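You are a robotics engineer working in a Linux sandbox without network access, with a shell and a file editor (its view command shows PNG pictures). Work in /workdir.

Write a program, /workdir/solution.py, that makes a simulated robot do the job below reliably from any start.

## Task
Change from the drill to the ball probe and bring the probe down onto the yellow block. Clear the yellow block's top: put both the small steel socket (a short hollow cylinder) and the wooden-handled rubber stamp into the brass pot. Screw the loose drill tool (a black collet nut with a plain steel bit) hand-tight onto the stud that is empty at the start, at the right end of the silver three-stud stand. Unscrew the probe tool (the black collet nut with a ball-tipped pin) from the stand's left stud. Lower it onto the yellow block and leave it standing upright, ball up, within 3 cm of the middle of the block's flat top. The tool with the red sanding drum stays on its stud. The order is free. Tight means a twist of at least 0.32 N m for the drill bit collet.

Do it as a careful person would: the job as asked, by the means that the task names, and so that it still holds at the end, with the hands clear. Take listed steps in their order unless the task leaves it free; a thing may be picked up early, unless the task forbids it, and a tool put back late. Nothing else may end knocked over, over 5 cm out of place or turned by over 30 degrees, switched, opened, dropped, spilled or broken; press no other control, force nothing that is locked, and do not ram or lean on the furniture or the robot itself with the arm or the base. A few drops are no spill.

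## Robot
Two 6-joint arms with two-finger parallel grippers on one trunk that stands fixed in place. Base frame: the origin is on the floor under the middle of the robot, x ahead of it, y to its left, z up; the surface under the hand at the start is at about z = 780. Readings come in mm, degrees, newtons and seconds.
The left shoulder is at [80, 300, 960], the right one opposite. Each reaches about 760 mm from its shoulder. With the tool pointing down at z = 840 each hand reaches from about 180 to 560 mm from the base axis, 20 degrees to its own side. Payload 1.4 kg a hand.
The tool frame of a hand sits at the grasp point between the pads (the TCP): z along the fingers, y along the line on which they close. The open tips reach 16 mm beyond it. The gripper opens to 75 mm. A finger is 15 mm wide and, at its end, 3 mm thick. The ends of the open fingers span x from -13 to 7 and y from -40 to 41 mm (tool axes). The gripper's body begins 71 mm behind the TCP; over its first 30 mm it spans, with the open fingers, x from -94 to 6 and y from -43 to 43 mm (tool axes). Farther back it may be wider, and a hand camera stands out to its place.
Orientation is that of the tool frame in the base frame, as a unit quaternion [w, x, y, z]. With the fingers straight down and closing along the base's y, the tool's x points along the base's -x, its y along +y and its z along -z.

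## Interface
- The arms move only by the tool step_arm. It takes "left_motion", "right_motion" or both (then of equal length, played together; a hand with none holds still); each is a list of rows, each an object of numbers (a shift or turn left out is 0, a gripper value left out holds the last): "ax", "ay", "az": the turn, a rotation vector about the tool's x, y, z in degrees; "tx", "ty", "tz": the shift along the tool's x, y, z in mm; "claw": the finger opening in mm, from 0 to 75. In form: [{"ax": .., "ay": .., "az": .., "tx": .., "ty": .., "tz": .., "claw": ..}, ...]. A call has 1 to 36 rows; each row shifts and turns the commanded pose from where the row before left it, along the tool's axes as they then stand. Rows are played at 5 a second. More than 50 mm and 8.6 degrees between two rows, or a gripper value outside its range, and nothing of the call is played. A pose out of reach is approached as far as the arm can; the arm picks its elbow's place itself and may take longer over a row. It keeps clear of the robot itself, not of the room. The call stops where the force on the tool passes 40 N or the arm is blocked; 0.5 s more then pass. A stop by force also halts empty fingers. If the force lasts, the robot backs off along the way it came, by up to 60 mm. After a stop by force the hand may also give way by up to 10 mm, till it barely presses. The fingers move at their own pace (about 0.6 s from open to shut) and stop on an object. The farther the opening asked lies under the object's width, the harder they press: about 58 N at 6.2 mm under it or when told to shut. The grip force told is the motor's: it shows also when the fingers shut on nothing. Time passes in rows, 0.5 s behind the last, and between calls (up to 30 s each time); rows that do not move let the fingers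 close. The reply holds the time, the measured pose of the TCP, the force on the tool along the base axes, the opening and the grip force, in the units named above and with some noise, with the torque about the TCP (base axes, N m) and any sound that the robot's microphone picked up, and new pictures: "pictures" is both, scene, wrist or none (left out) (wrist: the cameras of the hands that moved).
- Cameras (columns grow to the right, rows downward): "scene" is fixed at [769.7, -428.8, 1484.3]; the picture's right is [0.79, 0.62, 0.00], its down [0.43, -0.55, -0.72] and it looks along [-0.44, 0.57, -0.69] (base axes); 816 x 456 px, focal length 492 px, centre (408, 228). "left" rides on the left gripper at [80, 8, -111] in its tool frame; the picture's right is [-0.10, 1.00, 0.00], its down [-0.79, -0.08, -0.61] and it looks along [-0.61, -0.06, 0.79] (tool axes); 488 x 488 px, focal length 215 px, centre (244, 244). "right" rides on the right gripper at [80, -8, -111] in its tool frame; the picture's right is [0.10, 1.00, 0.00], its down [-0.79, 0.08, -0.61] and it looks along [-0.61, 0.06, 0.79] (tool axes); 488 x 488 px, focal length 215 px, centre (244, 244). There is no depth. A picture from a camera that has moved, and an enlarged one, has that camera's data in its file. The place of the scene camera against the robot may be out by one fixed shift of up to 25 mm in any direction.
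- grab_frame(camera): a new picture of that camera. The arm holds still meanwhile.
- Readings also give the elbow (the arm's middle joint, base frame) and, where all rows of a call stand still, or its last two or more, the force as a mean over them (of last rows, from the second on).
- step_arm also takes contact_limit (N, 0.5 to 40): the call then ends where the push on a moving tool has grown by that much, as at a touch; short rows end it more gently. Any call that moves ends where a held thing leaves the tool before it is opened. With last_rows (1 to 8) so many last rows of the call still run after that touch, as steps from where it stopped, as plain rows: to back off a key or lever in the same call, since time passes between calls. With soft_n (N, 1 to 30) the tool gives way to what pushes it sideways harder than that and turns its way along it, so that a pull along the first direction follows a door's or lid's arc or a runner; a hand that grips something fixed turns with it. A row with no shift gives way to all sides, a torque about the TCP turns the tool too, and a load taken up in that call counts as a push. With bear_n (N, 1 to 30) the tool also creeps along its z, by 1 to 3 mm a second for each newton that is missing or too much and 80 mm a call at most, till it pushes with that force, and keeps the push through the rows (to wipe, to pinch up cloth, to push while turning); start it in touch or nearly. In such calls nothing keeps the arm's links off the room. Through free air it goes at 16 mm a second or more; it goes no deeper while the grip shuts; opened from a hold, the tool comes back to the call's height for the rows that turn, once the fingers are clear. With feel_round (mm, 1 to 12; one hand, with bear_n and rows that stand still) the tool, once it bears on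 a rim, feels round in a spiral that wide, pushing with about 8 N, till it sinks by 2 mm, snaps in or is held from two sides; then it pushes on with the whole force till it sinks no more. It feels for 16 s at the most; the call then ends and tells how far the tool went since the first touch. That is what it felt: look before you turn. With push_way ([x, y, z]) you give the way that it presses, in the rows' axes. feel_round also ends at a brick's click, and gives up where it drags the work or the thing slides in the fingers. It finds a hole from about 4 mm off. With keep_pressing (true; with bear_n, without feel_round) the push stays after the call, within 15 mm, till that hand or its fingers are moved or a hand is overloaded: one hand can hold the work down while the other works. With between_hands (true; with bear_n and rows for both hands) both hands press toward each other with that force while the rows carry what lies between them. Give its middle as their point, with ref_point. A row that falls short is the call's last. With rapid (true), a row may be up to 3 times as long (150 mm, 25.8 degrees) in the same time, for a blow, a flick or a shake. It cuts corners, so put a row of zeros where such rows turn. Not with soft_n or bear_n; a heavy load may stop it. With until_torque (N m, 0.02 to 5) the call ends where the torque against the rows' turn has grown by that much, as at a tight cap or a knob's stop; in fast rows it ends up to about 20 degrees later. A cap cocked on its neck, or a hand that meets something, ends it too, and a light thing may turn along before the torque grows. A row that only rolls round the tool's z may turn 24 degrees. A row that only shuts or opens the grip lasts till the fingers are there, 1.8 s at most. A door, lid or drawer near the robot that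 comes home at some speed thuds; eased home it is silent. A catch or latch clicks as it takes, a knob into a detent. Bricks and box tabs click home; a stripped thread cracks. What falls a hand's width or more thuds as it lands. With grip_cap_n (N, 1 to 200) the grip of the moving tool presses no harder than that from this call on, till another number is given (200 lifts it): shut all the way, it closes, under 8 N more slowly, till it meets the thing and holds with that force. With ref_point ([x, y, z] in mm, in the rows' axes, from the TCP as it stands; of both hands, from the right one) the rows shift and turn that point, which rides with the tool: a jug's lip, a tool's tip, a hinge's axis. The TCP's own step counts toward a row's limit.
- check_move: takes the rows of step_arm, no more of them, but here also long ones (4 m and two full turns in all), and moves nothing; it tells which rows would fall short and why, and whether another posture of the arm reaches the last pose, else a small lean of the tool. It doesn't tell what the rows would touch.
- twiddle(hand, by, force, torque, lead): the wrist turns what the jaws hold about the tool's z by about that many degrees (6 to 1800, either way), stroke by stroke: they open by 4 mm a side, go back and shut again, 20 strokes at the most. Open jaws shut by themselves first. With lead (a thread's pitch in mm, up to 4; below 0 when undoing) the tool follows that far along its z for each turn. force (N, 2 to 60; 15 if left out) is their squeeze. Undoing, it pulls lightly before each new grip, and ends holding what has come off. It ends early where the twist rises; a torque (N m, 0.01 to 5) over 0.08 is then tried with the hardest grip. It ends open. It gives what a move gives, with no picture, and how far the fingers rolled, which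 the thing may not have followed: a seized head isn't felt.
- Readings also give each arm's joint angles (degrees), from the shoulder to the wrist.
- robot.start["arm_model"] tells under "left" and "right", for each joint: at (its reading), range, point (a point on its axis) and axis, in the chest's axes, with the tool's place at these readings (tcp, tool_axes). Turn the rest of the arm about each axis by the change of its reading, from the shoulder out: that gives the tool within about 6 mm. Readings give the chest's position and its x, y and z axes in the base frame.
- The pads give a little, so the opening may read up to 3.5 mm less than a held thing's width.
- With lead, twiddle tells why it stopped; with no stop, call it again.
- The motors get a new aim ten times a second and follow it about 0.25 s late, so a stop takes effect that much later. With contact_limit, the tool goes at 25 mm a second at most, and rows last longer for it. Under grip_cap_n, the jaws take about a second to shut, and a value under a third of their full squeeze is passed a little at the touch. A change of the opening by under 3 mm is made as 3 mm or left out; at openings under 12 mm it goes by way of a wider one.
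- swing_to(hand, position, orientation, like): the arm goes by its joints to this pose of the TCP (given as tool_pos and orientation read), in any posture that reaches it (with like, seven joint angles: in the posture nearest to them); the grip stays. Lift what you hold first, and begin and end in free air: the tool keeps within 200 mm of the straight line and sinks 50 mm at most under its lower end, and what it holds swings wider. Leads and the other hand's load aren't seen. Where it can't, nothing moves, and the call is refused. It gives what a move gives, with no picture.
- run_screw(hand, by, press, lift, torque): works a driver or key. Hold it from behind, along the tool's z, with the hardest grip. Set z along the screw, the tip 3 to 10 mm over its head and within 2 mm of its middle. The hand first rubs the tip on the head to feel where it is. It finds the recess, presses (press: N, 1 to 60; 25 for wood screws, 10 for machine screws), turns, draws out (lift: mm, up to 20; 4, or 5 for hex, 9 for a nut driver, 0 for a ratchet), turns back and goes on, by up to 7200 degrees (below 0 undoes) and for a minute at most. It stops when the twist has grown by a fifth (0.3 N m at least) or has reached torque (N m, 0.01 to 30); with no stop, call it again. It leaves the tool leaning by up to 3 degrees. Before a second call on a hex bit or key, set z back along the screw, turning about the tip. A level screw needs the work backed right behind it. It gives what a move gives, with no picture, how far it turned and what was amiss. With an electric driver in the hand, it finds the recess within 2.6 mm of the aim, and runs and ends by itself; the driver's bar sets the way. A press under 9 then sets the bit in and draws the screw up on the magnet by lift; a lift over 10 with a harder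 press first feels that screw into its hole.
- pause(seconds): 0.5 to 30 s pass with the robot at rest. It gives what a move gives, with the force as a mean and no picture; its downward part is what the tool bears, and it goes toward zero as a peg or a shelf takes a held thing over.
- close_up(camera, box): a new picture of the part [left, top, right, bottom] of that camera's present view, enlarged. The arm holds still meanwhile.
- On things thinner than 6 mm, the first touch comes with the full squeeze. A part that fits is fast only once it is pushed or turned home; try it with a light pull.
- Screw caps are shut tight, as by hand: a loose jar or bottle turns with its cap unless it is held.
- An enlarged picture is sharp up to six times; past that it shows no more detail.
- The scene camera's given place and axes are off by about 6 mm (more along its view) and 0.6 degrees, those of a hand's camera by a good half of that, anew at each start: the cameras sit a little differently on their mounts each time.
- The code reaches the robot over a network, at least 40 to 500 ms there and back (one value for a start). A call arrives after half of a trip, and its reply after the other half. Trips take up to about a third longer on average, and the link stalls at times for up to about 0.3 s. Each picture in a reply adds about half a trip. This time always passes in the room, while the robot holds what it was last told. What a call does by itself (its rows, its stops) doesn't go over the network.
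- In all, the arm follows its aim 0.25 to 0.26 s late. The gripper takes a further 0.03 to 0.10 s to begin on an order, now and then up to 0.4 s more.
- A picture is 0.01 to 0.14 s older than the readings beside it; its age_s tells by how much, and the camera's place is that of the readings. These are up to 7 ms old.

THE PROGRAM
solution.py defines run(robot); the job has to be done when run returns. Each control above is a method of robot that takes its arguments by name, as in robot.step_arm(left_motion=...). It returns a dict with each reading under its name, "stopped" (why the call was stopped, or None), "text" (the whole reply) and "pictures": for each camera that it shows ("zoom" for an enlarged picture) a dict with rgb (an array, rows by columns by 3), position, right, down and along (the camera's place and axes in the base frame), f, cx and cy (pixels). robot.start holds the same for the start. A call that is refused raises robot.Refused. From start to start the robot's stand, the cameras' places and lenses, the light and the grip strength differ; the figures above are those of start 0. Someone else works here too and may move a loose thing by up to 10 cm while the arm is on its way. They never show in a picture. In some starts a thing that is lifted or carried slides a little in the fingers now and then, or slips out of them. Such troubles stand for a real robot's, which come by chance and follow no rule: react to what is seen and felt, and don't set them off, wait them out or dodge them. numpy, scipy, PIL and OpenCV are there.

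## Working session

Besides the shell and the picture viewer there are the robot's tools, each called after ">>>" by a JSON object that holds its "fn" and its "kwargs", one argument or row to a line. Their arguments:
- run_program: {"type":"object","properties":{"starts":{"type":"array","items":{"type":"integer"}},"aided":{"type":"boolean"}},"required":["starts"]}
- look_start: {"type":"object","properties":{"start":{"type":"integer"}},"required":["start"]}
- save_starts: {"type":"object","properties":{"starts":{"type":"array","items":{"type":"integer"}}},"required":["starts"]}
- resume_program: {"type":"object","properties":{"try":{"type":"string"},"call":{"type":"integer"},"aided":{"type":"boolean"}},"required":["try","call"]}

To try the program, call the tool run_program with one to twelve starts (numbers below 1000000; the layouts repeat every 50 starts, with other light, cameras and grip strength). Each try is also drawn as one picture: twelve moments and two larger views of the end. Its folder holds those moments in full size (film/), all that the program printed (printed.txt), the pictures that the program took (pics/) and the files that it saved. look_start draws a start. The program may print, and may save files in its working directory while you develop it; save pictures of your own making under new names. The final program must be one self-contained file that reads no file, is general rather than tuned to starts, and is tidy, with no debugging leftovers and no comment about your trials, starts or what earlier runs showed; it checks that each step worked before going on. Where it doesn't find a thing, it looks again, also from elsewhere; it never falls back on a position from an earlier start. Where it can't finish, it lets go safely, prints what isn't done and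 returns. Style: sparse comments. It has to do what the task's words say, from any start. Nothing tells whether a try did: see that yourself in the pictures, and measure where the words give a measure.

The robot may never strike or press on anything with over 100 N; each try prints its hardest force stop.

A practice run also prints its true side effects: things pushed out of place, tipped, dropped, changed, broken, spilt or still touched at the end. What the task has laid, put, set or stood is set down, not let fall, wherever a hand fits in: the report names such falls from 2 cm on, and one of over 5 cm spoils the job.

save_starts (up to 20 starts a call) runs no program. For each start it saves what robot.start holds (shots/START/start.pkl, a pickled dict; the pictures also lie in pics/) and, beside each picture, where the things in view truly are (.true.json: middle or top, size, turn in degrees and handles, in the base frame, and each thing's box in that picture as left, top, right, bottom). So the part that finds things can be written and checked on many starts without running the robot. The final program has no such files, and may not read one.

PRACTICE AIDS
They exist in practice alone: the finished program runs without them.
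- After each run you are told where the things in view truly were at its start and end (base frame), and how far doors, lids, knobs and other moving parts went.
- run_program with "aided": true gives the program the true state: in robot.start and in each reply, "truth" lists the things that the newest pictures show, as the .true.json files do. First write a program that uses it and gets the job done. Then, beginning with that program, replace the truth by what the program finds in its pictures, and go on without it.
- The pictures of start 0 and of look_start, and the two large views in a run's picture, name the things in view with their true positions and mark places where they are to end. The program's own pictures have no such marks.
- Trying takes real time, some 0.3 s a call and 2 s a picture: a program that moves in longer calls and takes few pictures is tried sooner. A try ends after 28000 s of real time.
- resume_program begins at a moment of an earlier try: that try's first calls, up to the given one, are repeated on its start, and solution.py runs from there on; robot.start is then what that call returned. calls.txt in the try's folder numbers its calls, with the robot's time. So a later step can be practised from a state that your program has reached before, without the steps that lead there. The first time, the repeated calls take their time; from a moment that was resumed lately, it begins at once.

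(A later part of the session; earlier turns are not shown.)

```bash
cd /workdir; cat src/e_job.py
```

```text
# ---------------------------------------------------------------- the job

ASIDES, AROUND, SLANTS = range(-48, 49, 12), range(-120, 121, 12), range(20, 66, 5)
TIGHT = 0.62


class Grasp(NamedTuple):
    cost: float
    pose: Pose
    heading: float
    tilt: float
    hold: Hold


def holding(place, hold, heading, tilt):
    """Hand pose with the pads on a thing that rests at a place."""
    R = swing(Z, place.axis) @ aimed(heading, tilt)
    return Pose(place @ (hold.ahead, 0, hold.height) - R @ hold.pad, R)


class Job(Cell):
    def take_stock(self):
        views = self.survey()
        if not self.find_block(views):
            raise Trouble("the yellow block was not found")
        for thing, near, reach in ((self.stamp, self.top.p, 140), (self.socket, self.top.p, 140),
                                   (self.pot, self.stand.pose.p, 400), (self.drill, self.stand.pose.p, 350)):
            matches = [match for view in views for match in self.spot(thing, view, near, reach, thing.stances[:1])]
            thing.pose = best_first([(SEEN, None), *matches])[0][1]

    def sight(self, arm, thing, reach, least=SEEN):
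        """Looks at a thing from where the hand is and updates its pose."""
        share, pose = self.refind(thing, arm.look(thing.pose @ thing.centre, thing.size + reach), thing.pose, reach)
        thing.lost = share <= least
        thing.pose = thing.pose if thing.lost else pose
        return not thing.lost

    def confirm(self, arm, thing, reach, least=SEEN):
        before = thing.pose.p
        if not self.sight(arm, thing, reach, least) or norm(thing.pose.p - before) > 20:
            raise Moved(f"the {thing.name} was not where it had been")

    def sight_on_stand(self, arm, thing, place):
        """Corrects the stand's place by a close look at a stud or at the tool on it."""
        share, pose = self.refind(thing, arm.look(place @ thing.centre, thing.size + 18), place, 14, 2)
        if share <= SEEN:
            raise Trouble(f"the {thing.name} does not show on the stand")
        self.stand.pose = self.stand.pose + (pose.p - place.p)

    def offset_on_stud(self, arm):
        """How far the held nut, resting on the right stud, is off its middle; both are measured in one picture."""
        view = arm.look(self.seat(-1).p, 32)
        view.blockers.remove(self.drill)
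        self.drill.pose = fit(self.drill, self.drill.pose, view, [3, 3, 0.3, 1, 1, 0.01])[0]
        arm.grip = arm.pose.inv @ self.drill.pose
        guess = Pose((*self.seat(-1).p[:2], self.drill.pose.p[2] - THREAD), self.stand.pose.R)
        seat = fit(self.stud, guess, view, [3, 3, 0.1] + [0.01] * 3, [self.drill])[0]
        self.stand.pose = self.stand.pose + (seat.p - self.seat(-1).p)
        return (self.drill.pose.p - seat.p) * (1, 1, 0)

    def check_grip(self, arm):
        """Measures how the held thing sits in the fingers; it is likelier to slide down than to turn or shift otherwise."""
        thing, grip, pad = arm.held, arm.grip, arm.held.hold.pad
        view = arm.look_in_hand(grip @ thing.centre, thing.size + 14)
        loose = 6 if thing is self.stamp else 1.5
        sd = [4, 1, 4, loose, 6, loose]

        def merit(share, pose):
            slid = arm.pose.R @ (pose @ (grip.inv @ pad) - pad)
            return share - norm(slid.clip((-99, -99, 0))) / 100 - norm(grip.twist_to(pose)[3:]) / 300

        pose, share, _ = fit(thing, grip, view, sd, reaches=(5, 4, 3, 2, 1.2, 0.8))
        matches = [(SEEN, grip), (merit(share, pose), pose)]
        if share < SEEN + 0.3:
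            places = np.array([(x, 0, z) for x, z in grid((0, 4), 18, 2)])
            for lean in range(-24, 25, 8):
                share, pose, _ = detect(thing, view, places, [grip.turned_about(pad, lean * Y)], 2, sd, count=3)[0]
                if share > SEEN + 0.15:
                    matches.append((merit(share, pose), pose))
        arm.grip = best_first(matches)[0][1]

    def cameras(self, arm, point, distance, zenith):
        """Ways to take a picture of a place, each from somewhere else."""
        yield from [eye.look for eye in self.arms if norm(eye.pose.p - point) < 200]
        self.park()
        yield self.look
        for eye, aside in (arm, 0), (arm, 30), (self.other(arm), 0):
            with suppress(Trouble):
                eye.travel(eye.viewpoint(point, distance, zenith, aside * arm.sign))
                yield eye.look

    def examine(self, thing, look, guess):
        """Tests a match on an enlarged picture and refines it along the surface."""
        thing.rest(guess.stance)
        view = look(guess.pose @ thing.centre, thing.size + 15)
        share, pose = self.refind(thing, view, guess.pose, 12, 4)
        return Match(share, Pose(view.cast(view.project(pose.p), guess.pose), pose.R), guess.stance)

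    def find(self, thing, look, near, reach):
        """Searches a picture for the thing; gives the matches that hold when enlarged."""
        guesses = []
        for match in self.spot(thing, look(near, reach + thing.size), near, reach, thing.stances):
            if not any(norm(match.pose.p - guess.pose.p) < 10 and match.stance is guess.stance for guess in guesses):
                guesses.append(match)
        return [match for guess in guesses[:5] if (match := self.examine(thing, look, guess)).share > SEEN + 0.1]

    def locate(self, arm, thing, near):
        """A match on which two cameras agree, since from one side a standing thing may pass for a lying one; or None."""
        clues = []
        for k, look in enumerate(self.cameras(arm, near, 300, 30)):
            pairs = [(min(clue.share, match.share), match) for clue in clues for match in [self.examine(thing, look, clue)]]
            if match := best_first([(SEEN + 0.1, None), *pairs])[0][1]:
                return match
            clues = best_first(clues + self.find(thing, look, near, 130 + 40 * k))[:4]
            if clues and self.in_pot(clues[0].pose):
                return clues[0]
        return clues[0] if clues and clues[0].share > SEEN + 0.3 else None

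    def steel_in_pot(self, look):
        """Whether a picture shows sharp edges inside the pot, whose bare brass has none but around its floor."""
        view = look(self.pot.pose @ self.pot.centre, self.pot.size + 20)
        share, pot = self.refind(self.pot, view, self.pot.pose, 20)
        mouth = pot @ np.insert(grid((0, 0), POT.radius - 7, 1), 2, POT.top, axis=1)
        floor = pot.inv @ view.cast(view.project(mouth), pot + POT_FLOOR * Z)
        unhidden = np.all([view.shows(mouth + 4 * way) for way in (X, -X, Y, -Y)], axis=0)
        sides = [view.sample(view.project(mouth[None] + way / 2))[0] for way in (X, -X, Y, -Y)]
        sharp = np.hypot(norm(sides[0] - sides[1]), norm(sides[2] - sides[3])) > 0.3
        return share > SEEN and (sharp & unhidden & (abs(norm(floor[:, :2]) - POT.profile[0, 0]) > 6)).sum() > 12

    def search(self, arm, thing):
        """Looks for a thing whose place is not known, with every camera if need be."""
        if self.holder(thing) or thing in self.things():
            return
        near = thing.pose.p if thing.pose else self.top.p if thing in (self.socket, self.stamp) else self.seat(-2).p
        near = np.r_[near[:2], TABLE + 30]
        sunk = thing is self.socket and self.in_pot(Pose(near))
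        seen = sunk and any(map(self.steel_in_pot, self.cameras(arm, near, 230, 4)))
        if not seen and (match := self.locate(arm, thing, near)):
            thing.pose = match.pose
            thing.rest(match.stance)
        elif sunk:
            # No camera sees all of the pot's floor: a socket that left the fingers over the mouth and lies nowhere around is in.
            thing.pose = self.pot.pose + POT_FLOOR * Z
        else:
            raise Trouble(f"the {thing.name} was not found")
        thing.lost = False

    # ------------------------------------------------------------ picking and placing

    def grasp_for(self, arm, thing, place, tilts, holds=()):
        """The steepest free grasp with one of the tilts and the first of the holds that has one; or None."""
        natural = arm.heading_to(place.p)
        for hold in holds or thing.stance.holds:
            asides = [wrap(bearing(place.R[:, 0]) + way - natural) for way in hold.ways] or ASIDES
            candidates = [(abs(tilt) + 0.15 * abs(aside), holding(place, hold, natural + aside, tilt), natural + aside, tilt)
                          for tilt, aside in itertools.product(tilts, asides)]
            if best := arm.choose(candidates, hold.width + 18, [thing], margin=hold.margin):
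                return Grasp(*best, hold)
        return None

    def stand_for(self, arm, thing, grip, place, asides=AROUND):
        """The free hand pose that puts a thing held with that grip on a place with the least lean, or None."""
        natural, candidates = arm.heading_to(place.p), []
        for aside, lean in itertools.product(asides, range(-thing.lean, thing.lean + 1, 5)):
            pose = upright(grip, place, natural + aside)
            pose = pose.turned_about(place.p, -lean * pose.R @ Y) + abs(lean) / 4 * Z
            candidates.append((0.15 * abs(aside) + 8 * abs(lean), pose))
        best = arm.choose(candidates, thing.width + 14, [thing], margin=thing.hold.margin)

    def close_on(self, arm, thing):
        arm.claw(0)
        if abs(arm.opening - thing.width) > thing.hold.leeway:
            arm.claw(thing.width + 18)
            raise Trouble(f"the fingers missed the {thing.name}")

    def pick(self, arm, thing, plan):
        first, thing.hold = thing.pose, plan.hold

        def grasp():
            return holding(thing.pose, plan.hold, plan.heading + first.twist_to(thing.pose)[5] * bool(plan.hold.ways), plan.tilt)

        arm.travel(arm.above(grasp(), thing.headroom), thing.width + 22)
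        self.confirm(arm, thing, 30)
        across = grasp().R @ Y
        arm.line(arm.pose + across * (across @ (grasp().p - arm.pose.p)))
        arm.line(grasp() + 18 * Z, 10)
        arm.settle(grasp() + 15 * Z, 2, 3)
        self.confirm(arm, thing, 10, SEEN + 0.15)
        arm.sink(grasp())
        thing.lost = True
        self.close_on(arm, thing)
        arm.held, arm.grip, arm.source, thing.lost = thing, arm.pose.inv @ thing.pose, thing.pose, False
        arm.line(arm.pose + 22 * Z, 6)
        self.check_grip(arm)

    def release(self, arm, wider, rise):
        thing, arm.held = arm.held, None
        thing.pose = arm.pose @ arm.grip
        arm.claw(arm.opening + wider)
        for _ in range(4):
            if arm.reads("grasp_force") > 10:
                arm.claw(arm.opening + 6)
        arm.through([arm.pose + 8 * Z, *(arm.above(arm.pose, up) for up in np.arange(16, rise, 12))])

    def touch_down(self, arm, way):
        made, lag = arm.feel(-way, 10)
        if made >= way:
            raise Trouble(f"the {arm.held.name} met no surface")
        arm.ease(min(lag, 12))

    def set_down(self, arm, place, asides=AROUND):
        """Puts the held thing on a place and sees that it rests there."""
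        thing = arm.held

        def plan():
            if not self.is_free(thing, place) or not (pose := self.stand_for(arm, thing, arm.grip, place, asides)):
                raise Trouble(f"the {thing.name} cannot be set down at {place.p.round()}")
            return pose

        arm.travel(arm.above(plan(), 32))
        self.check_grip(arm)
        goal = plan()
        arm.line(goal + 21 * Z, 6)
        arm.settle(goal + 19 * Z, 3, 3)
        self.touch_down(arm, 38)
        self.release(arm, 16, thing.headroom)
        thing.pose = Pose(thing.pose.p, swing(thing.pose.axis, place.axis) @ thing.pose.R)
        self.confirm(arm, thing, 15)

    def grasp_for_both(self, arm, thing, places, holds):
        """A grasp of the thing and the first of the places at which that grasp serves too; or None."""
        for hold in holds:
            tilts = np.arange(35, 63, 1.5) if hold.pad == TIP_HOLD.pad else SLANTS
            starts = [start for tilt in tilts if (start := self.grasp_for(arm, thing, thing.pose, [tilt], [hold]))]
            for place in places:
                ends = [self.grasp_for(arm, thing, place, [start.tilt], [hold._replace(ways=())]) for start in starts]
                if pairs := [(-max(start.cost, end.cost), start) for start, end in zip(starts, ends) if end]:
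                    return best_first(pairs)[0][1], place
        return None

    def carry(self, arm, thing, places, holds=()):
        """Moves a thing to the first of the places that the arm can take it to; tells whether there was one."""
        if not self.holder(thing) and (found := self.grasp_for_both(arm, thing, places, holds or thing.stance.holds)):
            self.pick(arm, thing, found[0])
            places = [found[1]]
        if possible := arm.held is thing and bool(places):
            self.set_down(arm, places[0])
        return possible

    def righting_grasp(self, arm, thing, pose, places):
        """A grasp of a lying thing from the side of its tip, and a place where the hand can then stand it; or None."""
        lying, hold = thing.stance, thing.stance.holds[0]
        for (way, tilt), place in itertools.product(((0, -45), (180, 45), (0, -35), (180, 55), (0, -55), (180, 35)), places):
            if plan := self.grasp_for(arm, thing, pose, [tilt], [hold._replace(ways=[way])]):
                if self.stand_for(arm, thing, plan.pose.inv @ pose @ lying.body, place):
                    return plan, place
        return None

    def stand_up(self, thing):
        """Stands a toppled thing on the bench beside the stand; if it lies the wrong way, it is first laid there crosswise."""
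        self.let_go()
        for arm in sorted(self.arms, key=lambda arm: norm(thing.pose.p - arm.points[0])):
            places = [self.stand.pose @ Pose((15, arm.sign * y, 0)) for y in (215, 255, 185)]
            places = [Pose((*place.p[:2], TABLE)) for place in places if self.is_free(thing, place)]
            if not self.righting_grasp(arm, thing, thing.pose, places):
                plan = self.grasp_for(arm, thing, thing.pose, range(-45, 66, 10))
                for place, aside in itertools.product(places * bool(plan), sorted(AROUND, key=abs)):
                    grip = plan.pose.inv @ thing.pose
                    pose = self.stand_for(arm, thing, grip, place, [aside])
                    if pose and self.righting_grasp(arm, thing, pose @ grip, places):
                        self.pick(arm, thing, plan)
                        self.set_down(arm, place, [aside])
                        break
            if found := self.righting_grasp(arm, thing, thing.pose, places):
                self.pick(arm, thing, found[0])
                arm.grip, arm.source = arm.grip @ thing.stance.body, found[1]
                thing.rest(thing.stances[0])
                return self.set_down(arm, found[1])
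        raise Trouble(f"the {thing.name} lies where it cannot be stood up")
< truncated lines 283-298 >
...      if thing is self.stamp or self.stamp not in self.others(thing) or norm(self.stamp.pose.p - thing.pose.p) > 90:
            return False
        places = [place for place in self.places_on_block(self.stamp) if norm(place.p - thing.pose.p) > 100]
        return self.carry(self.left, self.stamp, sorted(places, key=lambda place: -place.p[1])[:20])

    def draw_in(self, thing):
        """Takes a socket that stands at the limit of reach by the fingertips and sets it nearer."""
        if thing is not self.socket or not thing.standing:
            return False
        places = [place for place in self.places_on_block(thing) if place.p[0] < thing.pose.p[0] - 40]
        places.sort(key=lambda place: norm(place.p - thing.pose.p))
        return any(self.carry(arm, thing, places[::3], [TIP_HOLD]) for arm in self.arms)

    def fetch(self, thing, tilts):
        """Gets a thing into the right hand at one of the tilts."""
        if not thing.standing and thing is not self.socket:
            self.stand_up(thing)
        if self.right.held is thing:
            return
        for _ in range(5):
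            if self.left.held is not thing and (plan := self.grasp_for(self.right, thing, thing.pose, tilts)):
                return self.pick(self.right, thing, plan)
            if not (self.pass_over(thing, tilts) or self.make_way(thing) or self.draw_in(thing)):
                break
        raise Trouble(f"the {thing.name} is out of reach")

    # ------------------------------------------------------------ threads

    def sweep(self, arm, thing, seat):
        """The rising headings of the longest free stroke around a seat."""
        natural = arm.heading_to(seat.p)
        runs = [[]]
        for heading in natural + np.arange(-104, 105, 8):
            if arm.choose([(0, arm.upright(seat, heading))], thing.width + 14, [thing], 32):
                runs[-1].append(heading)
            else:
                runs.append([])
        run = max(runs, key=len)
        if len(run) < 6:
            raise Trouble(f"there is no room to turn the {thing.name}")
        return sorted(sorted(run, key=lambda heading: abs(heading - natural))[:16])

    def stroke(self, arm, seat, headings, **options):
        """Turns the hand around a seat from where it is to the last heading."""
        sense = np.sign(headings[-1] - headings[0])
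        ahead = [heading for heading in headings if sense * (heading - arm.heading) > 3]
        return arm.through([arm.upright(seat, heading) for heading in ahead or headings[-1:]], **options)

    def grip_on_stud(self, arm, thing, k, heading):
        def over(height):
            return arm.upright(self.seat(k) + height * Z, heading)

        thing.pose = self.seat(k)
        arm.travel(arm.above(over(0), 90), thing.width + 22)
        self.sight_on_stand(arm, thing, self.seat(k))
        arm.line(over(14), 10)
        self.sight_on_stand(arm, thing, self.seat(k))
        arm.line(over(0), 5)
        arm.settle(over(0), 1.5)
        thing.pose = self.seat(k)
        self.close_on(arm, thing)

    def regrip(self, arm, thing, seat, headings):
        arm.claw(thing.width + 16)
        slid = (arm.grip.inv @ thing.hold.pad)[2] - thing.hold.height
        arm.grip = arm.grip @ Pose(max(0, slid - 3) * Z)
        self.stroke(arm, seat, headings[::-1])
        arm.settle(arm.upright(seat, headings[0]), 1.5, 3)
        self.close_on(arm, thing)

    def screw_on(self, arm, degrees):
        arm.through([arm.pose.turned_about(arm.pose @ arm.grip.p, -degrees * Z)])

    def comes_off(self, arm, pressed=0.0):
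        """Pulls lightly at the gripped nut and tells whether it comes along."""
        start = arm.pose.p[2]
        asked = sum(arm.feel(9, 16 + pressed, 11 + pressed))
        if arm.pose.p[2] < start + 9:
            # On the very end of its thread, the nut could still come loose after the pull and drop off.
            self.screw_on(arm, 6)
        if not (off := arm.pose.p[2] >= start + 9):
            arm.line(arm.pose + (pressed - asked) * Z)
        return off

    def unscrew(self, arm, thing, k, headings):
        height = 0.0
        for _ in range(36):
            self.stroke(arm, self.seat(k) + height * Z, headings)
            height = min(THREAD, height + PITCH * (headings[-1] - headings[0]) / 360)
            if self.comes_off(arm):
                arm.held = thing
                return
            self.regrip(arm, thing, self.seat(k) + height * Z, headings)
        raise Trouble(f"the {thing.name} did not come off")

    def start_thread(self, arm, headings):
        """Sets the nut on the right stud and turns it till it holds against a pull."""
        def over(height):
            return arm.upright(self.seat(-1) + height * Z, headings[0])

        arm.travel(over(32))
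        self.check_grip(arm)
        arm.settle(over(24), 2.5, 3)
        self.sight_on_stand(arm, self.stud, self.seat(-1))
        for _ in range(8):
            arm.line(over(THREAD + 6), 5)
            arm.settle(over(THREAD + 4), 1.2, 4)
            lag = arm.feel(-16, 7)[1]
            for _ in range(3):
                offset = self.offset_on_stud(arm)
                if norm(offset) < 1.2 or norm(offset) > 5:
                    break
                arm.line(arm.pose + -offset)
            if norm(offset) < 2:
                self.stroke(arm, self.seat(-1) + THREAD * Z, headings[:11])
                if not self.comes_off(arm, lag):
                    return arm.ease(lag)
            else:
                arm.line(arm.pose + (lag + 6) * Z)
            self.check_grip(arm)
        raise Trouble("the nut did not catch the thread")

    def tighten(self, arm):
        """Turns on in small steps till the twist, the joints' friction included, is well over what is asked."""
        before = 0.0
        for _ in range(15):
            self.screw_on(arm, 2.5)
            twist = arm.reads("moment")[2]
            if min(twist, before) >= TIGHT or twist >= 1.4 * TIGHT:
                return True
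            before = twist
        return False

    def mount_drill(self):
        arm, drill = self.right, self.drill
        if self.mounted:
            return
        if not self.threaded:
            self.search(arm, drill)
            self.fetch(drill, SLANTS)
        headings, height = self.sweep(arm, drill, self.seat(-1))[::-1], 0.0
        if self.threaded:
            self.threaded, drill.lost = False, True
            self.grip_on_stud(arm, drill, -1, headings[0])
        else:
            self.start_thread(arm, headings)
            height = THREAD
        self.threaded, arm.held, drill.pose, drill.lost = True, None, self.seat(-1), False
        for _ in range(36):
            stopped = self.stroke(arm, self.seat(-1) + height * Z, headings, until_torque=0.25)
            height = max(0, height - PITCH * (headings[0] - arm.heading) / 360)
            self.regrip(arm, drill, self.seat(-1) + height * Z, headings)
            if stopped and self.tighten(arm):
                break
        else:
            raise Trouble("the drill tool did not come tight")
        if height > THREAD / 2:
            self.unscrew(arm, drill, -1, headings[::-1])
            self.threaded = False
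            raise Trouble("the nut jammed on the thread")
        arm.claw(drill.width + 18)
        arm.line(arm.above(arm.pose, 85))
        self.sight_on_stand(arm, drill, self.seat(-1))
        self.mounted = True

    def move_probe(self):
        arm, probe = self.left, self.probe
        if not self.unscrewed:
            if not (plan := self.grasp_for(arm, probe, self.top, SLANTS, [NUT_HOLD])):
                raise Trouble("there is no room for the probe tool on the block")
            arm.grip = holding(Pose(), NUT_HOLD, 0, plan.tilt).inv
            headings = self.sweep(arm, probe, self.seat(1))
            self.grip_on_stud(arm, probe, 1, headings[0])
            self.unscrew(arm, probe, 1, headings)
            self.unscrewed = True
            self.check_grip(arm)
        self.search(arm, probe)
        if not probe.standing:
            self.stand_up(probe)
        if self.holder(probe) or norm(probe.pose.p - self.top.p) > 20:
            if not any(self.carry(arm, probe, [self.top]) for arm in self.arms):
                raise Trouble("the probe tool is out of reach")
        if norm(probe.pose.p - self.top.p) > 20:
            raise Trouble("the probe tool stands off the block's middle")

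    # ------------------------------------------------------------ the pot

    def least_tilt(self, thing):
        """The least tilt with which the right hand holds the thing over the pot."""
        arm, over = self.right, self.pot.pose + 100 * Z
        return next((tilt for tilt in range(20, 80, 5)
                     if arm.solve(holding(over, thing.hold, arm.heading_to(over.p), tilt), 19) is not None), 80)

    def tilts_for_pot(self, thing):
        least = self.least_tilt(thing)
        return range(min(least, 60), 61, 5) if thing is self.stamp else range(min(least - 10, 45) * thing.standing, 56, 5)

    def socket_release(self, arm):
        """The hand pose that has the socket lowest in the pot and near its far wall."""
        load, natural, least = arm.grip @ self.socket.skin, arm.heading_to(self.pot.pose.p), self.least_tilt(self.socket)
        body = np.vstack([load, arm.body(arm.opening + 6)])
        for drop in range(0, 100, 3):
            candidates = []
            for tilt, aside, out in itertools.product(range(least - 12, least + 13, 3), (-12, 0, 12), range(-16, 25, 4)):
                R = aimed(natural + aside, tilt)
                spot = self.pot.pose.p + turn(Z * (natural + aside)) @ (out * X)
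                pose = Pose(spot - (load @ R.T).mean(0) * (1, 1, 0) + (POT_FLOOR + drop - (load @ R.T)[:, 2].min()) * Z, R)
                gap = self.pot.distance(pose @ body)
                if self.stamp.pose:
                    gap = min(gap, self.stamp.distance(pose @ body) - 6)
                if gap > 3.5:
                    candidates.append((-4 * gap - 0.8 * out, pose))
            if best := arm.choose(candidates, arm.opening + 6, [self.pot], 60):
                return best[1]
        raise Trouble("the pot is out of reach")

    def stamp_release(self, arm):
        """The hand pose that stands the stamp in the pot's taper, or has it as low in the pot as the rim allows."""
        natural, opening = arm.heading_to(self.pot.pose.p), self.stamp.width + 10
        for drop in range(0, 60, 5):
            place, candidates = self.pot.pose + (STAMP_SEAT + drop) * Z, []
            for aside, lean in itertools.product(range(-36, 37, 6), range(0, 33, 4)):
                pose = arm.upright(place, natural + aside)
                pose = pose.turned_about(place.p + 8 * Z, -lean * pose.R @ Y)
                gaps = [self.pot.distance((pose + up * Z) @ arm.body(opening)) for up in (0, 10)]
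                if gaps[1] > 2:
                    candidates.append((0.1 * abs(aside) + 4 * lean - 2 * min(6, gaps[0]), pose))
            if best := arm.choose(candidates, opening, [self.pot], 75 - drop):
                return best[1]
        raise Trouble("the pot is out of reach")

    def put_in_pot(self, thing):
        arm, pot = self.right, self.pot
        self.search(arm, pot)
        self.search(arm, thing)
        if not self.holder(thing) and self.in_pot(thing.pose):
            return
        self.fetch(thing, self.tilts_for_pot(thing))
        release = self.stamp_release if thing is self.stamp else self.socket_release

        def over_rim(pose, gap):
            return arm.above(pose, pot.pose.p[2] + POT.top + gap - (pose @ arm.grip @ thing.skin)[:, 2].min())

        arm.travel(over_rim(release(arm), 30))
        self.check_grip(arm)
        self.confirm(arm, pot, 25)
        goal = release(arm)
        arm.line(over_rim(goal, 12), 8)
        arm.settle(over_rim(goal, 8), 2, 3)
        self.confirm(arm, pot, 8)
        goal = release(arm)
        arm.settle(over_rim(goal, 4), 1.5)
        if thing is self.stamp:
            arm.line(goal + 22 * Z, 6)
            self.touch_down(arm, 52)
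        else:
            arm.line(goal + 6 * Z, 6)
            arm.settle(goal, 2, 3)
        self.release(arm, 10 if thing is self.stamp else 5, 110)
        thing.lost = True
        self.sight(arm, pot, 15)
        self.search(arm, pot)
        self.search(arm, thing)
        if not self.in_pot(thing.pose):
            raise Trouble(f"the {thing.name} is not in the pot")

    # ------------------------------------------------------------ attempts

    def back_off(self):
        for arm in self.arms:
            if arm.away:
                if not arm.held and arm.reads("grasp_force") > 10:
                    arm.claw(arm.opening + 16)
                arm.line(arm.above(arm.pose, min(60, TABLE + 160 - arm.pose.p[2])), 10)

    def let_go(self):
        """Sets down what a hand still holds: where it came from, else on the block."""
        for arm in filter(lambda arm: arm.held, self.arms):
            for place in [arm.source] * bool(arm.source) + [self.top @ Pose((*xy, 0)) for xy in grid((0, 0), 50, 25)]:
                with suppress(Trouble):
                    if arm.held:
                        self.set_down(arm, place)

    def review(self):
        """With the hands clear, sees whether the stamp and the probe tool still are where they were left."""
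        self.park()
        for thing in self.stamp, self.probe:
            if thing in self.things():
                thing.lost = self.examine(thing, self.look, Match(0, thing.pose, thing.stance)).share <= SEEN

    def attempt(self, step, *arguments):
        """Runs a step till it works; gives the last trouble if it never does."""
        patience, reason = 10, None
        while patience > 0:
            try:
                step(*arguments)
                return None
            except Exception as trouble:
                patience, reason = patience - (1 if isinstance(trouble, Moved) else 2), trouble
            with suppress(Trouble, self.robot.Refused):
                self.back_off()
                if patience < 7 and step != self.let_go:
                    self.let_go()
        return reason


def run(robot):
    job = Job(robot)
    steps = {"screw the drill tool onto the right stud": [job.mount_drill],
             "put the socket into the pot": [job.put_in_pot, job.socket],
             "put the stamp into the pot": [job.put_in_pot, job.stamp],
             "stand the probe tool on the block": [job.move_probe]}
    unready, troubles = job.attempt(job.take_stock), {}
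    # The second round takes up only what is left undone.
    for close in job.review, job.park:
        for name, step in steps.items():
            troubles[name] = unready or job.attempt(*step)
            job.attempt(job.let_go)
        job.attempt(close)
    for name, trouble in troubles.items():
        if trouble:
            print(f"Not done: {name} ({trouble}).")
```

```bash
cd /workdir; cat src/d_cell.py
```

```text
# ---------------------------------------------------------------- the work place

SEEN = 0.5
NUT_HOLD = Hold(13, 41.5)
TIP_HOLD = Hold(22.5, 17.8, pad=(-1, 0, 14), margin=3)
SKEW_HOLD = TIP_HOLD._replace(height=12, width=24, leeway=10)
SQUARE_HOLD = SKEW_HOLD._replace(ways=(*range(-12, 270, 90), *range(0, 360, 90), *range(12, 360, 90)))


class Match(NamedTuple):
    """The share of a thing's outline that a picture shows, and how the thing rests."""
    share: float
    pose: Pose
    stance: Stance


def ring_spots(*circles):
    return np.vstack([Lathe.circle(r, z, 99)[0] for r, z in circles])


class Cell:
    """The robot and what is known of the things in front of it."""

    def __init__(self, robot):
        self.robot, self.reading = robot, dict(robot.start)
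        self.scene, self.scene_shift = View(self.reading["pictures"]["scene"]), np.zeros(3)
        self.arms = self.left, self.right = Arm(self, "left"), Arm(self, "right")
        studs = [(STUD, k * STUD_PITCH * Y) for k in (-1, 0, 1)]
        self.stand = Thing("stand", [PLATE, *studs, (DRUM, NUT_SEAT * Z)], [BRICK], Stance(ring_spots((4, NUT_SEAT + 60))))
        self.stud = Thing("stud", [(STUD, -NUT_SEAT * Z)], [STEEL], Stance(ring_spots((8, -14))))
        self.probe = Thing("probe tool", [PROBE], [BLACK, DARK], Stance(ring_spots((17, 6)), (NUT_HOLD, Hold(33, 26))), lean=25)
        self.drill = Thing("drill tool", [DRILL], [BLACK, DARK], Stance(ring_spots((13, 10)), (NUT_HOLD,)), lean=25)
        self.pot = Thing("brass pot", [POT], [BRASS], Stance(ring_spots((25, 20), (25, 60))))
        self.socket = Thing("socket", [SOCKET], [STEEL], Stance(ring_spots((4, 28)), (Hold(17, 17.8),)), lean=25)
        wood = np.vstack([ring_spots((8, 62)), [(0, y, 10) for y in range(-24, 25, 6)]])
        self.stamp = Thing("stamp", STAMP, [WOOD], Stance(wood, (Hold(62, 31.5, pad=(-4, 0, 5)),), range(0, 180, 12)))
        self.probe.may_lie(12, 9)
        self.drill.may_lie(8, 9)
        self.socket.may_lie(0, 14, Hold(10.5, 28, (90, 270)), SQUARE_HOLD, SKEW_HOLD)
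        self.stamp.may_lie(0, 62)
        self.stamp.may_lie(17, 62, Hold(55, 31.2, (0, 180), ahead=-43), roll=90)
        self.block, self.top, self.rim = None, None, None
        self.threaded, self.mounted, self.unscrewed, self.surveys = False, False, False, 0

    def call(self, control, **arguments):
        reply = getattr(self.robot, control)(**arguments)
        self.reading.update(reply)
        return reply

    def other(self, arm):
        return self.left if arm is self.right else self.right

    def holder(self, thing):
        return next((arm for arm in self.arms if arm.held is thing), None)

    def park(self):
        for arm in self.arms:
            arm.park()

    def things(self):
        known = self.stand, self.probe, self.drill, self.pot, self.socket, self.stamp, self.block
        return [thing for thing in known if thing and thing.pose and not thing.lost and not self.holder(thing)]

    def others(self, thing):
        return [other for other in self.things() if other not in (thing, self.block)]

    def picture(self, camera, wide, point, reach):
        if point is not None:
            half = wide.extent / 2 * np.clip(2 * reach * wide.scale(point) / wide.extent[1], 1 / 6, 1)
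            middle = np.clip(wide.project(point), half, wide.extent - half)
            corners = np.r_[middle - half, middle + half].round().astype(int).tolist()
            if half[1] < 0.46 * wide.extent[1]:
                return self.call("close_up", camera=camera, box=corners)["pictures"]["zoom"]
        return self.call("grab_frame", camera=camera)["pictures"][camera]

    def look(self, point, reach):
        """A picture from the scene camera."""
        view = View(self.picture("scene", self.scene, point - self.scene_shift, reach))
        view.pose = view.pose + self.scene_shift
        return view

    def seat(self, k):
        return self.stand.pose @ Pose((0, k * STUD_PITCH, NUT_SEAT))

    def find_stand(self, view):
        """The stand's pose in a view, with the probe tool still on it, and the information of that fit; or None."""
        if self.stand.pose:
            cells, yaws = grid(self.stand.pose.p, 60, 5), bearing(self.stand.pose.R[:, 0]) + np.arange(-9, 10, 3)
        else:
            cells, yaws = grid(view.cast(view.c - (0, 100), Pose(TABLE * Z)), 350, 5), range(-32, 33, 4)
        full = Thing("stand", [*self.stand.parts, (PROBE, STUD_PITCH * Y + NUT_SEAT * Z)], upright=self.stand.stance)
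        places = np.array([(*xy, TABLE + dz) for xy in cells for dz in (-14, 0, 14)])
        attitudes = [Pose(R=turn(Z * yaw)) for yaw in yaws]
        share, pose, info = detect(full, view, places, attitudes, 7, [30] * 3 + [6] * 3, colour=self.stand.colours)[0]
        return (pose, info) if share > SEEN else None

    def sight_stand(self, arm, goal, point=None):
        """Takes a picture and, if it shows the stand, recalibrates on it."""
        arm.travel(goal)
        arm.calibrate_mount()
        view = arm.look(point, 190)
        if not (found := self.find_stand(view)):
            return False
        pose, info = found
        spread = np.linalg.inv(info / 10 + 1e-6 * np.eye(6)) + np.diag([1.5] * 3 + [0.25] * 3) ** 2
        arm.fixes.append((arm.joints, view.pose.inv @ pose, np.linalg.cholesky(np.linalg.inv(spread)).T))
        self.calibrate(self.stand.pose or pose)
        return True

    def calibrate(self, guess):
        """Solves for the stand's place and both arms' errors so that all sightings agree."""
        def stand(x):
            return Pose((*x[:2], TABLE), turn(Z * x[2]))

        def misses(x):
            rows = []
            for arm, error in zip(self.arms, x[3:].reshape(2, 9)):
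                rows.append(error / (0.6, 0.8, 1, 2, 2, 3.5, 4, 4, 5))
                rows += [weight @ stand(x).twist_to(arm.forward(q, error)[0] @ arm.mount @ seen)
                         for q, seen, weight in arm.fixes]
            return np.concatenate(rows)

        x = least_squares(misses, np.r_[guess.p[:2], bearing(guess.R[:, 0]), self.left.error, self.right.error]).x
        self.left.error, self.right.error = x[3:].reshape(2, 9)
        self.stand.pose = stand(x)
        self.probe.pose = self.seat(1)

    def survey(self):
        """Calibrates each arm on the stand and gives views of the bench behind it."""
        views, aside = [], (0, -14, 14)[self.surveys % 3]
        self.surveys += 1
        for arm in self.arms:
            arm.calibrate_mount()
            if arm.pose.p[2] < TABLE + 150:
                arm.line(arm.above(arm.pose + -40 * X, 60), 30)
            points = [np.array([x, y, TABLE]) for x, y in ((500, 0), (450, 150), (450, -150), (620, 0))]
            if self.stand.pose:
                points.insert(0, self.stand.pose.p + 30 * Z)
            if not any(self.sight_stand(arm, arm.viewpoint(point, 360, 32, aside)) for point in points):
                raise Trouble("the stand was not found")
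            point = self.stand.pose.p + 30 * Z
            self.sight_stand(arm, arm.viewpoint(point, 270, 42, aside - 10 * arm.sign), point)
            point = self.stand.pose @ (130, 0, 20)
            self.sight_stand(arm, arm.viewpoint(point, 350, 48 - abs(aside) / 2, aside))
            views.append((arm, arm.joints, arm.look(point + 40 * X, 230)))
            arm.park()
        if found := self.find_stand(self.look(self.stand.pose.p, 250)):
            self.scene_shift = self.scene_shift + self.stand.pose.p - found[0].p
        for arm, q, view in views:
            view.blockers[0].pose = arm.forward(q)[0]
            view.pose = view.blockers[0].pose @ arm.mount
        return [view for *_, view in views]

    def find_block(self, views):
        """Finds the block's top as the plane on which its black ring agrees between the two views."""
        rings = [ring_pixels(view, self.things()) for view in views]
        if min(map(len, rings)) < 300:
            return False
        middle = np.mean([view.cast(ring, Pose((TABLE + 55) * Z)).mean(0) for view, ring in zip(views, rings)], axis=0)
        trees = [cKDTree(ring) for ring in rings]

        def plane(x):
            return Pose((*middle[:2], x[0]), turn((*x[1:], 0)))

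        def gaps(x):
            spots = [view.cast(ring[::5], plane(x)) for view, ring in zip(views, rings)]
            return np.concatenate([trees[1 - k].query(views[1 - k].project(spots[k]))[0] for k in (0, 1)])

        guesses = itertools.product(TABLE + np.arange(20, 110, 4.0), (-4, 0, 4), (0,))
        guess = min(guesses, key=lambda x: gaps(x).clip(max=8).mean())
        best = minimize(lambda x: np.log1p(gaps(x) ** 2 / 4).mean(), guess, method="Powell")
        top, agree = plane(best.x), gaps(best.x) < 2
        if agree.mean() < 0.6:
            return False
        ring = top.inv @ np.vstack([view.cast(ring[::5], top) for view, ring in zip(views, rings)])[agree]
        outline = cv2.convexHull(ring[:, :2].astype(np.float32))
        moments = cv2.moments(outline)
        centre = np.array([moments["m10"], moments["m01"], 0]) / moments["m00"]
        self.top, self.rim = top @ Pose(centre), outline[:, 0] - centre[:2].astype(np.float32)
        edge = cv2.approxPolyDP(self.rim, 2, True)[:, 0]
        corners = [self.top @ np.insert(edge + unit(edge) * wider, 2, z, axis=1) for wider, z in ((16, 0), (32, -15), (38, -70))]
        self.block = Thing("yellow block", [Hull(np.vstack(corners))], pose=Pose())
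        return True

    def inside_ring(self, point):
        return cv2.pointPolygonTest(self.rim, (self.top.inv @ point)[:2].tolist(), True)

    def in_pot(self, pose):
        return bool(self.pot.pose) and norm((pose.p - self.pot.pose.p)[:2]) < POT.radius - 5

    def on_stand(self, pose):
        return any(norm(pose.p - self.seat(k).p) < 12 for k in (-1, 1))

    def is_free(self, thing, place, gap=2):
        return all(other.distance(place @ thing.skin) > gap for other in self.others(thing))

    def play_of(self, thing, pose):
        """How far a thing may be turned from a pose, about x, y and z."""
        askew = not thing.standing or thing is self.stamp and self.in_pot(pose)
        tilt = 0.01 if self.on_stand(pose) else 6 if askew else 1
        return tilt, tilt, 15 if len(thing.stance.yaws) > 1 else 0.01

    def grounds(self, thing, near, reach, step):
        """The surfaces on which a thing may rest, each with its places around a point."""
        def places(plane):
            return plane @ np.pad(grid(plane.inv @ near, reach, step), ((0, 0), (0, 1)))

        def over_block(P):
            return np.array([self.inside_ring(p) for p in P])

        table = Pose(TABLE * Z)
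        yield table, (P := places(table))[over_block(P) < -35]
        if thing is not self.pot:
            yield self.top, (P := places(self.top))[over_block(P) > -15]
        if thing in (self.drill, self.probe) and thing.standing:
            seat = self.seat(1 if thing is self.probe else -1) + THREAD * Z
            yield seat, (P := places(seat))[norm(P - seat.p) < 8]
        if thing is self.stamp and self.pot.pose:
            seat = self.pot.pose + STAMP_SEAT * Z
            yield seat, (P := places(seat))[norm(P - seat.p) < 18]

    def spot(self, thing, view, near, reach, stances):
        """Where a view may show the thing, the best match first."""
        matches, before = [], thing.stance
        for stance in stances:
            thing.rest(stance)
            step = float(np.clip(reach / 25, 1.5, thing.size / 7))
            for plane, places in self.grounds(thing, near, reach, step):
                others = self.others(thing) + [self.block] * (plane is not self.top)
                attitudes = [Pose(R=plane.R @ turn(Z * yaw)) for yaw in stance.yaws]
                sd = [15, 15, 1, *self.play_of(thing, plane)]
                if len(places):
                    found = detect(thing, view, places, attitudes, step, sd, others, thing.colours, count=6, shown=0.7)
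                    matches += [Match(share, pose, stance) for share, pose, _ in found
                                if share > 0.3 and (self.in_pot(pose) or self.on_stand(pose) or self.is_free(thing, pose, -4))]
        thing.rest(before)
        return best_first(matches)

    def refind(self, thing, view, pose, reach, depth=2.5):
        """The share of the thing's outline that a view shows within reach of a pose, and its pose there."""
        step = max(1.5, reach / 12)
        places = np.array([(*xy, dz) for xy in grid((0, 0), reach, step) for dz in (-1.6 * depth, 0, 1.6 * depth)])
        sd = [8, 8, depth, *self.play_of(thing, pose)]
        attitudes = [pose @ Pose(R=turn(Z * yaw)) for yaw in (range(-36, 37, 12) if sd[5] > 1 else [0])]
        others = [other for other in self.others(thing) if other is not self.stand or not self.on_stand(pose)]
        return detect(thing, view, places, attitudes, step, sd, others, guesses=[pose], count=5)[0][:2]
```

```bash
cd /workdir; sed -n 280,300p src/e_job.py; head -c 300 runs/042_start120/log.txt; echo; grep -n -E "^X!" runs/042_start120/log.txt | head -5; wc -l runs/042_start120/log.txt; cat dev/dbg.py | head -150
```

```text
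                thing.rest(thing.stances[0])
                return self.set_down(arm, found[1])
        raise Trouble(f"the {thing.name} lies where it cannot be stood up")

    def places_on_block(self, thing):
        foot = thing.skin[thing.skin[:, 2] < 5][:, :2].max()
        places = [self.top @ Pose((*xy, 0)) for xy in grid((0, 0), 140, 12)]
        return [place for place in places if self.inside_ring(place.p) > max(foot - 8, 14)
                and self.left.gap(place.p + np.outer((10, 30), Z), [thing, self.block]) > min(foot + 10, 35)]

    def pass_over(self, thing, tilts):
        """The left hand moves a thing to a place on the block where the right hand gets at it, if it can."""
        places = sorted(self.places_on_block(thing), key=lambda place: norm(place.p - self.right.points[0]))[:30]
        places = (place for place in places if self.grasp_for(self.right, thing, place, tilts))
        return self.carry(self.left, thing, list(itertools.islice(places, 8)))

    def make_way(self, thing):
        """The left hand moves the stamp off to its side of the block if it stands close to the thing."""
        if thing is self.stamp or self.stamp not in self.others(thing) or norm(self.stamp.pose.p - thing.pose.p) > 90:
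            return False
        places = [place for place in self.places_on_block(self.stamp) if norm(place.p - thing.pose.p) > 100]
X> take_stock
#1 close_up {'camera': 'left', 'box': [107, 115, 382, 391]}
   fingers [-3.  -1.6  1.6] 0.97
#2 t=1.9 step_arm l n=3   p=[358.0, 300.5, 945.5] F=[5.1, 0.2, 1.2] M=[-0.02, -0.04, -0.02] w=75.0 g=0.1
#3 t=5.2 step_arm l n=12   p=[425.5, 38.2, 998.2] F=[-6.9, 4.6, -4.4] M=[-0.06, -0.02, -
175:X! pick: the socket was not where it had been
176:X! put_in_pot: the socket was not where it had been
213:X! pick: the socket was not where it had been
214:X! put_in_pot: the socket was not where it had been
245:X! pick: the socket was not where it had been
849 runs/042_start120/log.txt
"Development wrapper: logs calls, keeps pictures and fits."
import sys, pickle, time, traceback, numpy as np, cv2
import core
from core import *
np.set_printoptions(precision=1,suppress=True,linewidth=220)
LOG=open('log.txt','w',buffering=1)
def log(*a): print(*a,file=LOG)
class Spy:
    def __init__(s,robot):
        s.r=robot; s.start=robot.start; s.Refused=robot.Refused; s.n=0; s.truth={t['name']:t for t in robot.start.get('truth',[])}; s.calls=[]
    def __getattr__(s,name):
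        def f(**k):
            r=getattr(s.r,name)(**k); s.n+=1
            for t in r.get('truth',[]): s.truth[t['name']]=t
            h='left' if 'left_motion' in k or k.get('hand')=='left' or k.get('camera')=='left' else 'right'
            rows=k.get(h+'_motion',[]); o={a:b for a,b in k.items() if not a.endswith('motion')}
            ex=[l for l in r['text'].split('\n') if not l.startswith(('left_','right_','time_s','chest','left joints','right joints','(truth','truth'))]
            if name in('close_up','grab_frame'): log(f'#{s.n} {name} {o}')
            else: log(f"#{s.n} t={r.get('time_s')} {name} {h[0]} n={len(rows)} {[round(x['claw'],1) for x in rows if 'claw' in x] or ''} {o or ''} p={r.get(h+'_tool_pos')} F={r.get(h+'_contact_force')} M={r.get(h+'_moment')} w={r.get(h+'_grip_width')} g={r.get(h+'_grasp_force')}",*([f"STOP {r['stopped']}"] if r['stopped'] else []),*[e[:400] for e in ex])
            s.calls.append((name,k,r))
            return r
        return f
N=[0]
def overlay(view,P,tag):
    im=np.clip(np.exp(view.log)-20,0,255); im=(255*(im/255)**.75).astype(np.uint8)
    for u,v in view.project(P).round().astype(int):
        if 0<=v<im.shape[0] and 0<=u<im.shape[1]: im[v,u]=(0,255,0)
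    N[0]+=1; cv2.imwrite(f'fit{N[0]:03d}_{tag}.jpg',im[...,::-1],[1,93])
def show(thing,pose,view,tag=''):
    overlay(view,thing.outline(pose,view.pose.p,.8)[0] if pose else np.zeros((0,3)),thing.name.split()[0]+tag)
_detect=core.detect
def detect(thing,view,*a,**k):
    t=time.process_time(); R=_detect(thing,view,*a,**k); r=R[0]; show(thing,r[1],view)
    log(f'   detect[{N[0]}] {thing.name}{"" if thing.standing else " lying"}',*( [r[1].p,turn_of(r[1].R)] if r[1] else []),'share %.2f'%r[0],'%.1fs'%(time.process_time()-t)); return R
core.detect=detect
_ff=core.find_fingers
def find_fingers(view,w):
    r=_ff(view,w); log('   fingers',r[0],'%.2f'%r[1]); return r
core.find_fingers=find_fingers
def wrap_run(body):
    def run(robot):
        s=Spy(robot)
        try: body(s)
        except BaseException: log(traceback.format_exc()); print(traceback.format_exc()[-400:])
        finally:
            for n,k,r in s.calls: r.pop('text',None)
            pickle.dump((dict(robot.start),s.calls),open('calls.pkl','wb'))
    return run
_fit=core.fit
def fit(thing,pose,views,*a,**k):
    r=_fit(thing,pose,views,*a,**k)
    if sys._getframe(1).f_code.co_name not in ('detect',):
        show(thing,r[0],views,'fit'); log(f'   fit[{N[0]}] {thing.name}',r[0].p,turn_of(r[0].R),'moved',pose.twist_to(r[0]),'share %.2f'%r[1])
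    return r
core.fit=fit
def tr(robot,name):
    t=robot.truth[name]; return {k:t[k] for k in t if k in('centre','yaw','tilt','foot_top_z')}
def save(c,name):
    r,c.robot=c.robot,None; rd=c.reading; c.reading={k:v for k,v in rd.items() if k!='pictures'}
    pickle.dump(c,open(f'{name}.pkl','wb')); c.robot,c.reading=r,rd; log('SAVED',name,'after call',getattr(r,'n',None))
def load(path,robot):
    c=pickle.load(open(path,'rb')); c.robot=robot; c.reading.update(robot.start); return c
TH='stand probe drill pot socket stamp'.split()
def dump(c,path):
    pk=lambda p: p and (p.p,p.R)
    idx=lambda t: [s is t.stance for s in t.stances].index(True) if hasattr(t,'stances') else 0
    pickle.dump(dict(things={k:(pk(t.pose),t.lost,idx(t),getattr(t,'width',0)) for k in TH for t in [getattr(c,k)]},top=pk(c.top),rim=c.rim,block=c.block.parts[0][0].corners,flags=(c.threaded,c.unscrewed),shift=getattr(c,'scene_shift',np.zeros(3)),
      arms=[(a.error,a.lead,pk(a.mount),a.away,next((k for k in TH if getattr(c,k) is a.held),None),pk(a.grip)) for a in c.arms]),open(path,'wb'))
def restore(run,name,robot):
    class R: pass
    r=R(); r.start=pickle.load(open(f'/workdir/runs/{run}/calls.pkl','rb'))[0]; c=core.Job(r); c.robot=robot; c.reading.update(robot.start)
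    d=pickle.load(open(name if '/' in name else f'/workdir/runs/{run}/{name}.pkl','rb')); P=lambda p:p and Pose(*p)
    for k,(p,lost,i,w) in d['things'].items(): t=getattr(c,k); t.pose,t.lost=P(p),lost; t.rest(t.stances[i]); t.hold=min(t.stance.holds,key=lambda h:abs(h.width-w))
    c.top,c.rim,(c.threaded,c.unscrewed),c.scene_shift=P(d['top']),d['rim'],d['flags'],d['shift']; c.block=Thing('yellow block',[Hull(d['block'])],pose=Pose())
    for a,(e,l,m,aw,h,g) in zip(c.arms,d['arms']): a.error,a.lead,a.mount,a.away,a.held,a.grip=e,l,P(m),aw,h and getattr(c,h),P(g)
    return c
def trace(cls,name):
    f=getattr(cls,name)
    def g(self,*a,**k):
        if name!='feel': log(f'X> {name}',*[x.name for x in a if isinstance(x,Thing)],*[x for x in a if isinstance(x,(int,float))])
        if name in('put_in_pot','move_probe','mount_drill','pick','set_down','release','search','stand_up'): dump(self,f'state_{getattr(self.robot,"n",0):03d}.pkl')
        t=time.process_time()
        try: r=f(self,*a,**k)
        except Trouble as e: log(f'X! {name}: {e}'); raise
        except Exception: log('X! BUG',traceback.format_exc()); raise
        if name=='feel' and a[0]>0: return r
        if name in ('comes_off','tighten','offset_on_stud','check_grip','feel'): log('X<',name,np.array(r,float) if r is not None else None)
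        if name.endswith('_release'):
            arm=a[0]; log('X<',name,r.p-self.pot.pose.p,'tilt %.0f'%angle(r.axis,-Z),'low %.0f'%((r@arm.grip@arm.held.skin)[:,2].min()-784),'%.1fs'%(time.process_time()-t))
        return r
    setattr(cls,name,g)
for n in 'take_stock mount_drill put_in_pot move_probe pick set_down search pass_over start_thread unscrew grip_on_stud back_off tighten offset_on_stud socket_release stamp_release release let_go stand_up carry'.split():
    if hasattr(core.Job,n): trace(core.Job,n)
trace(core.Arm,'feel')
_ex=core.Arm.expect
def expect(self,goal,within):
    d=norm(self.pose.p-goal.p)
    if d>.5*within: log('X~ expect %.1f of %.1f'%(d,within),sys._getframe(1).f_code.co_name,sys._getframe(2).f_code.co_name)
    _ex(self,goal,within)
core.Arm.expect=expect
```

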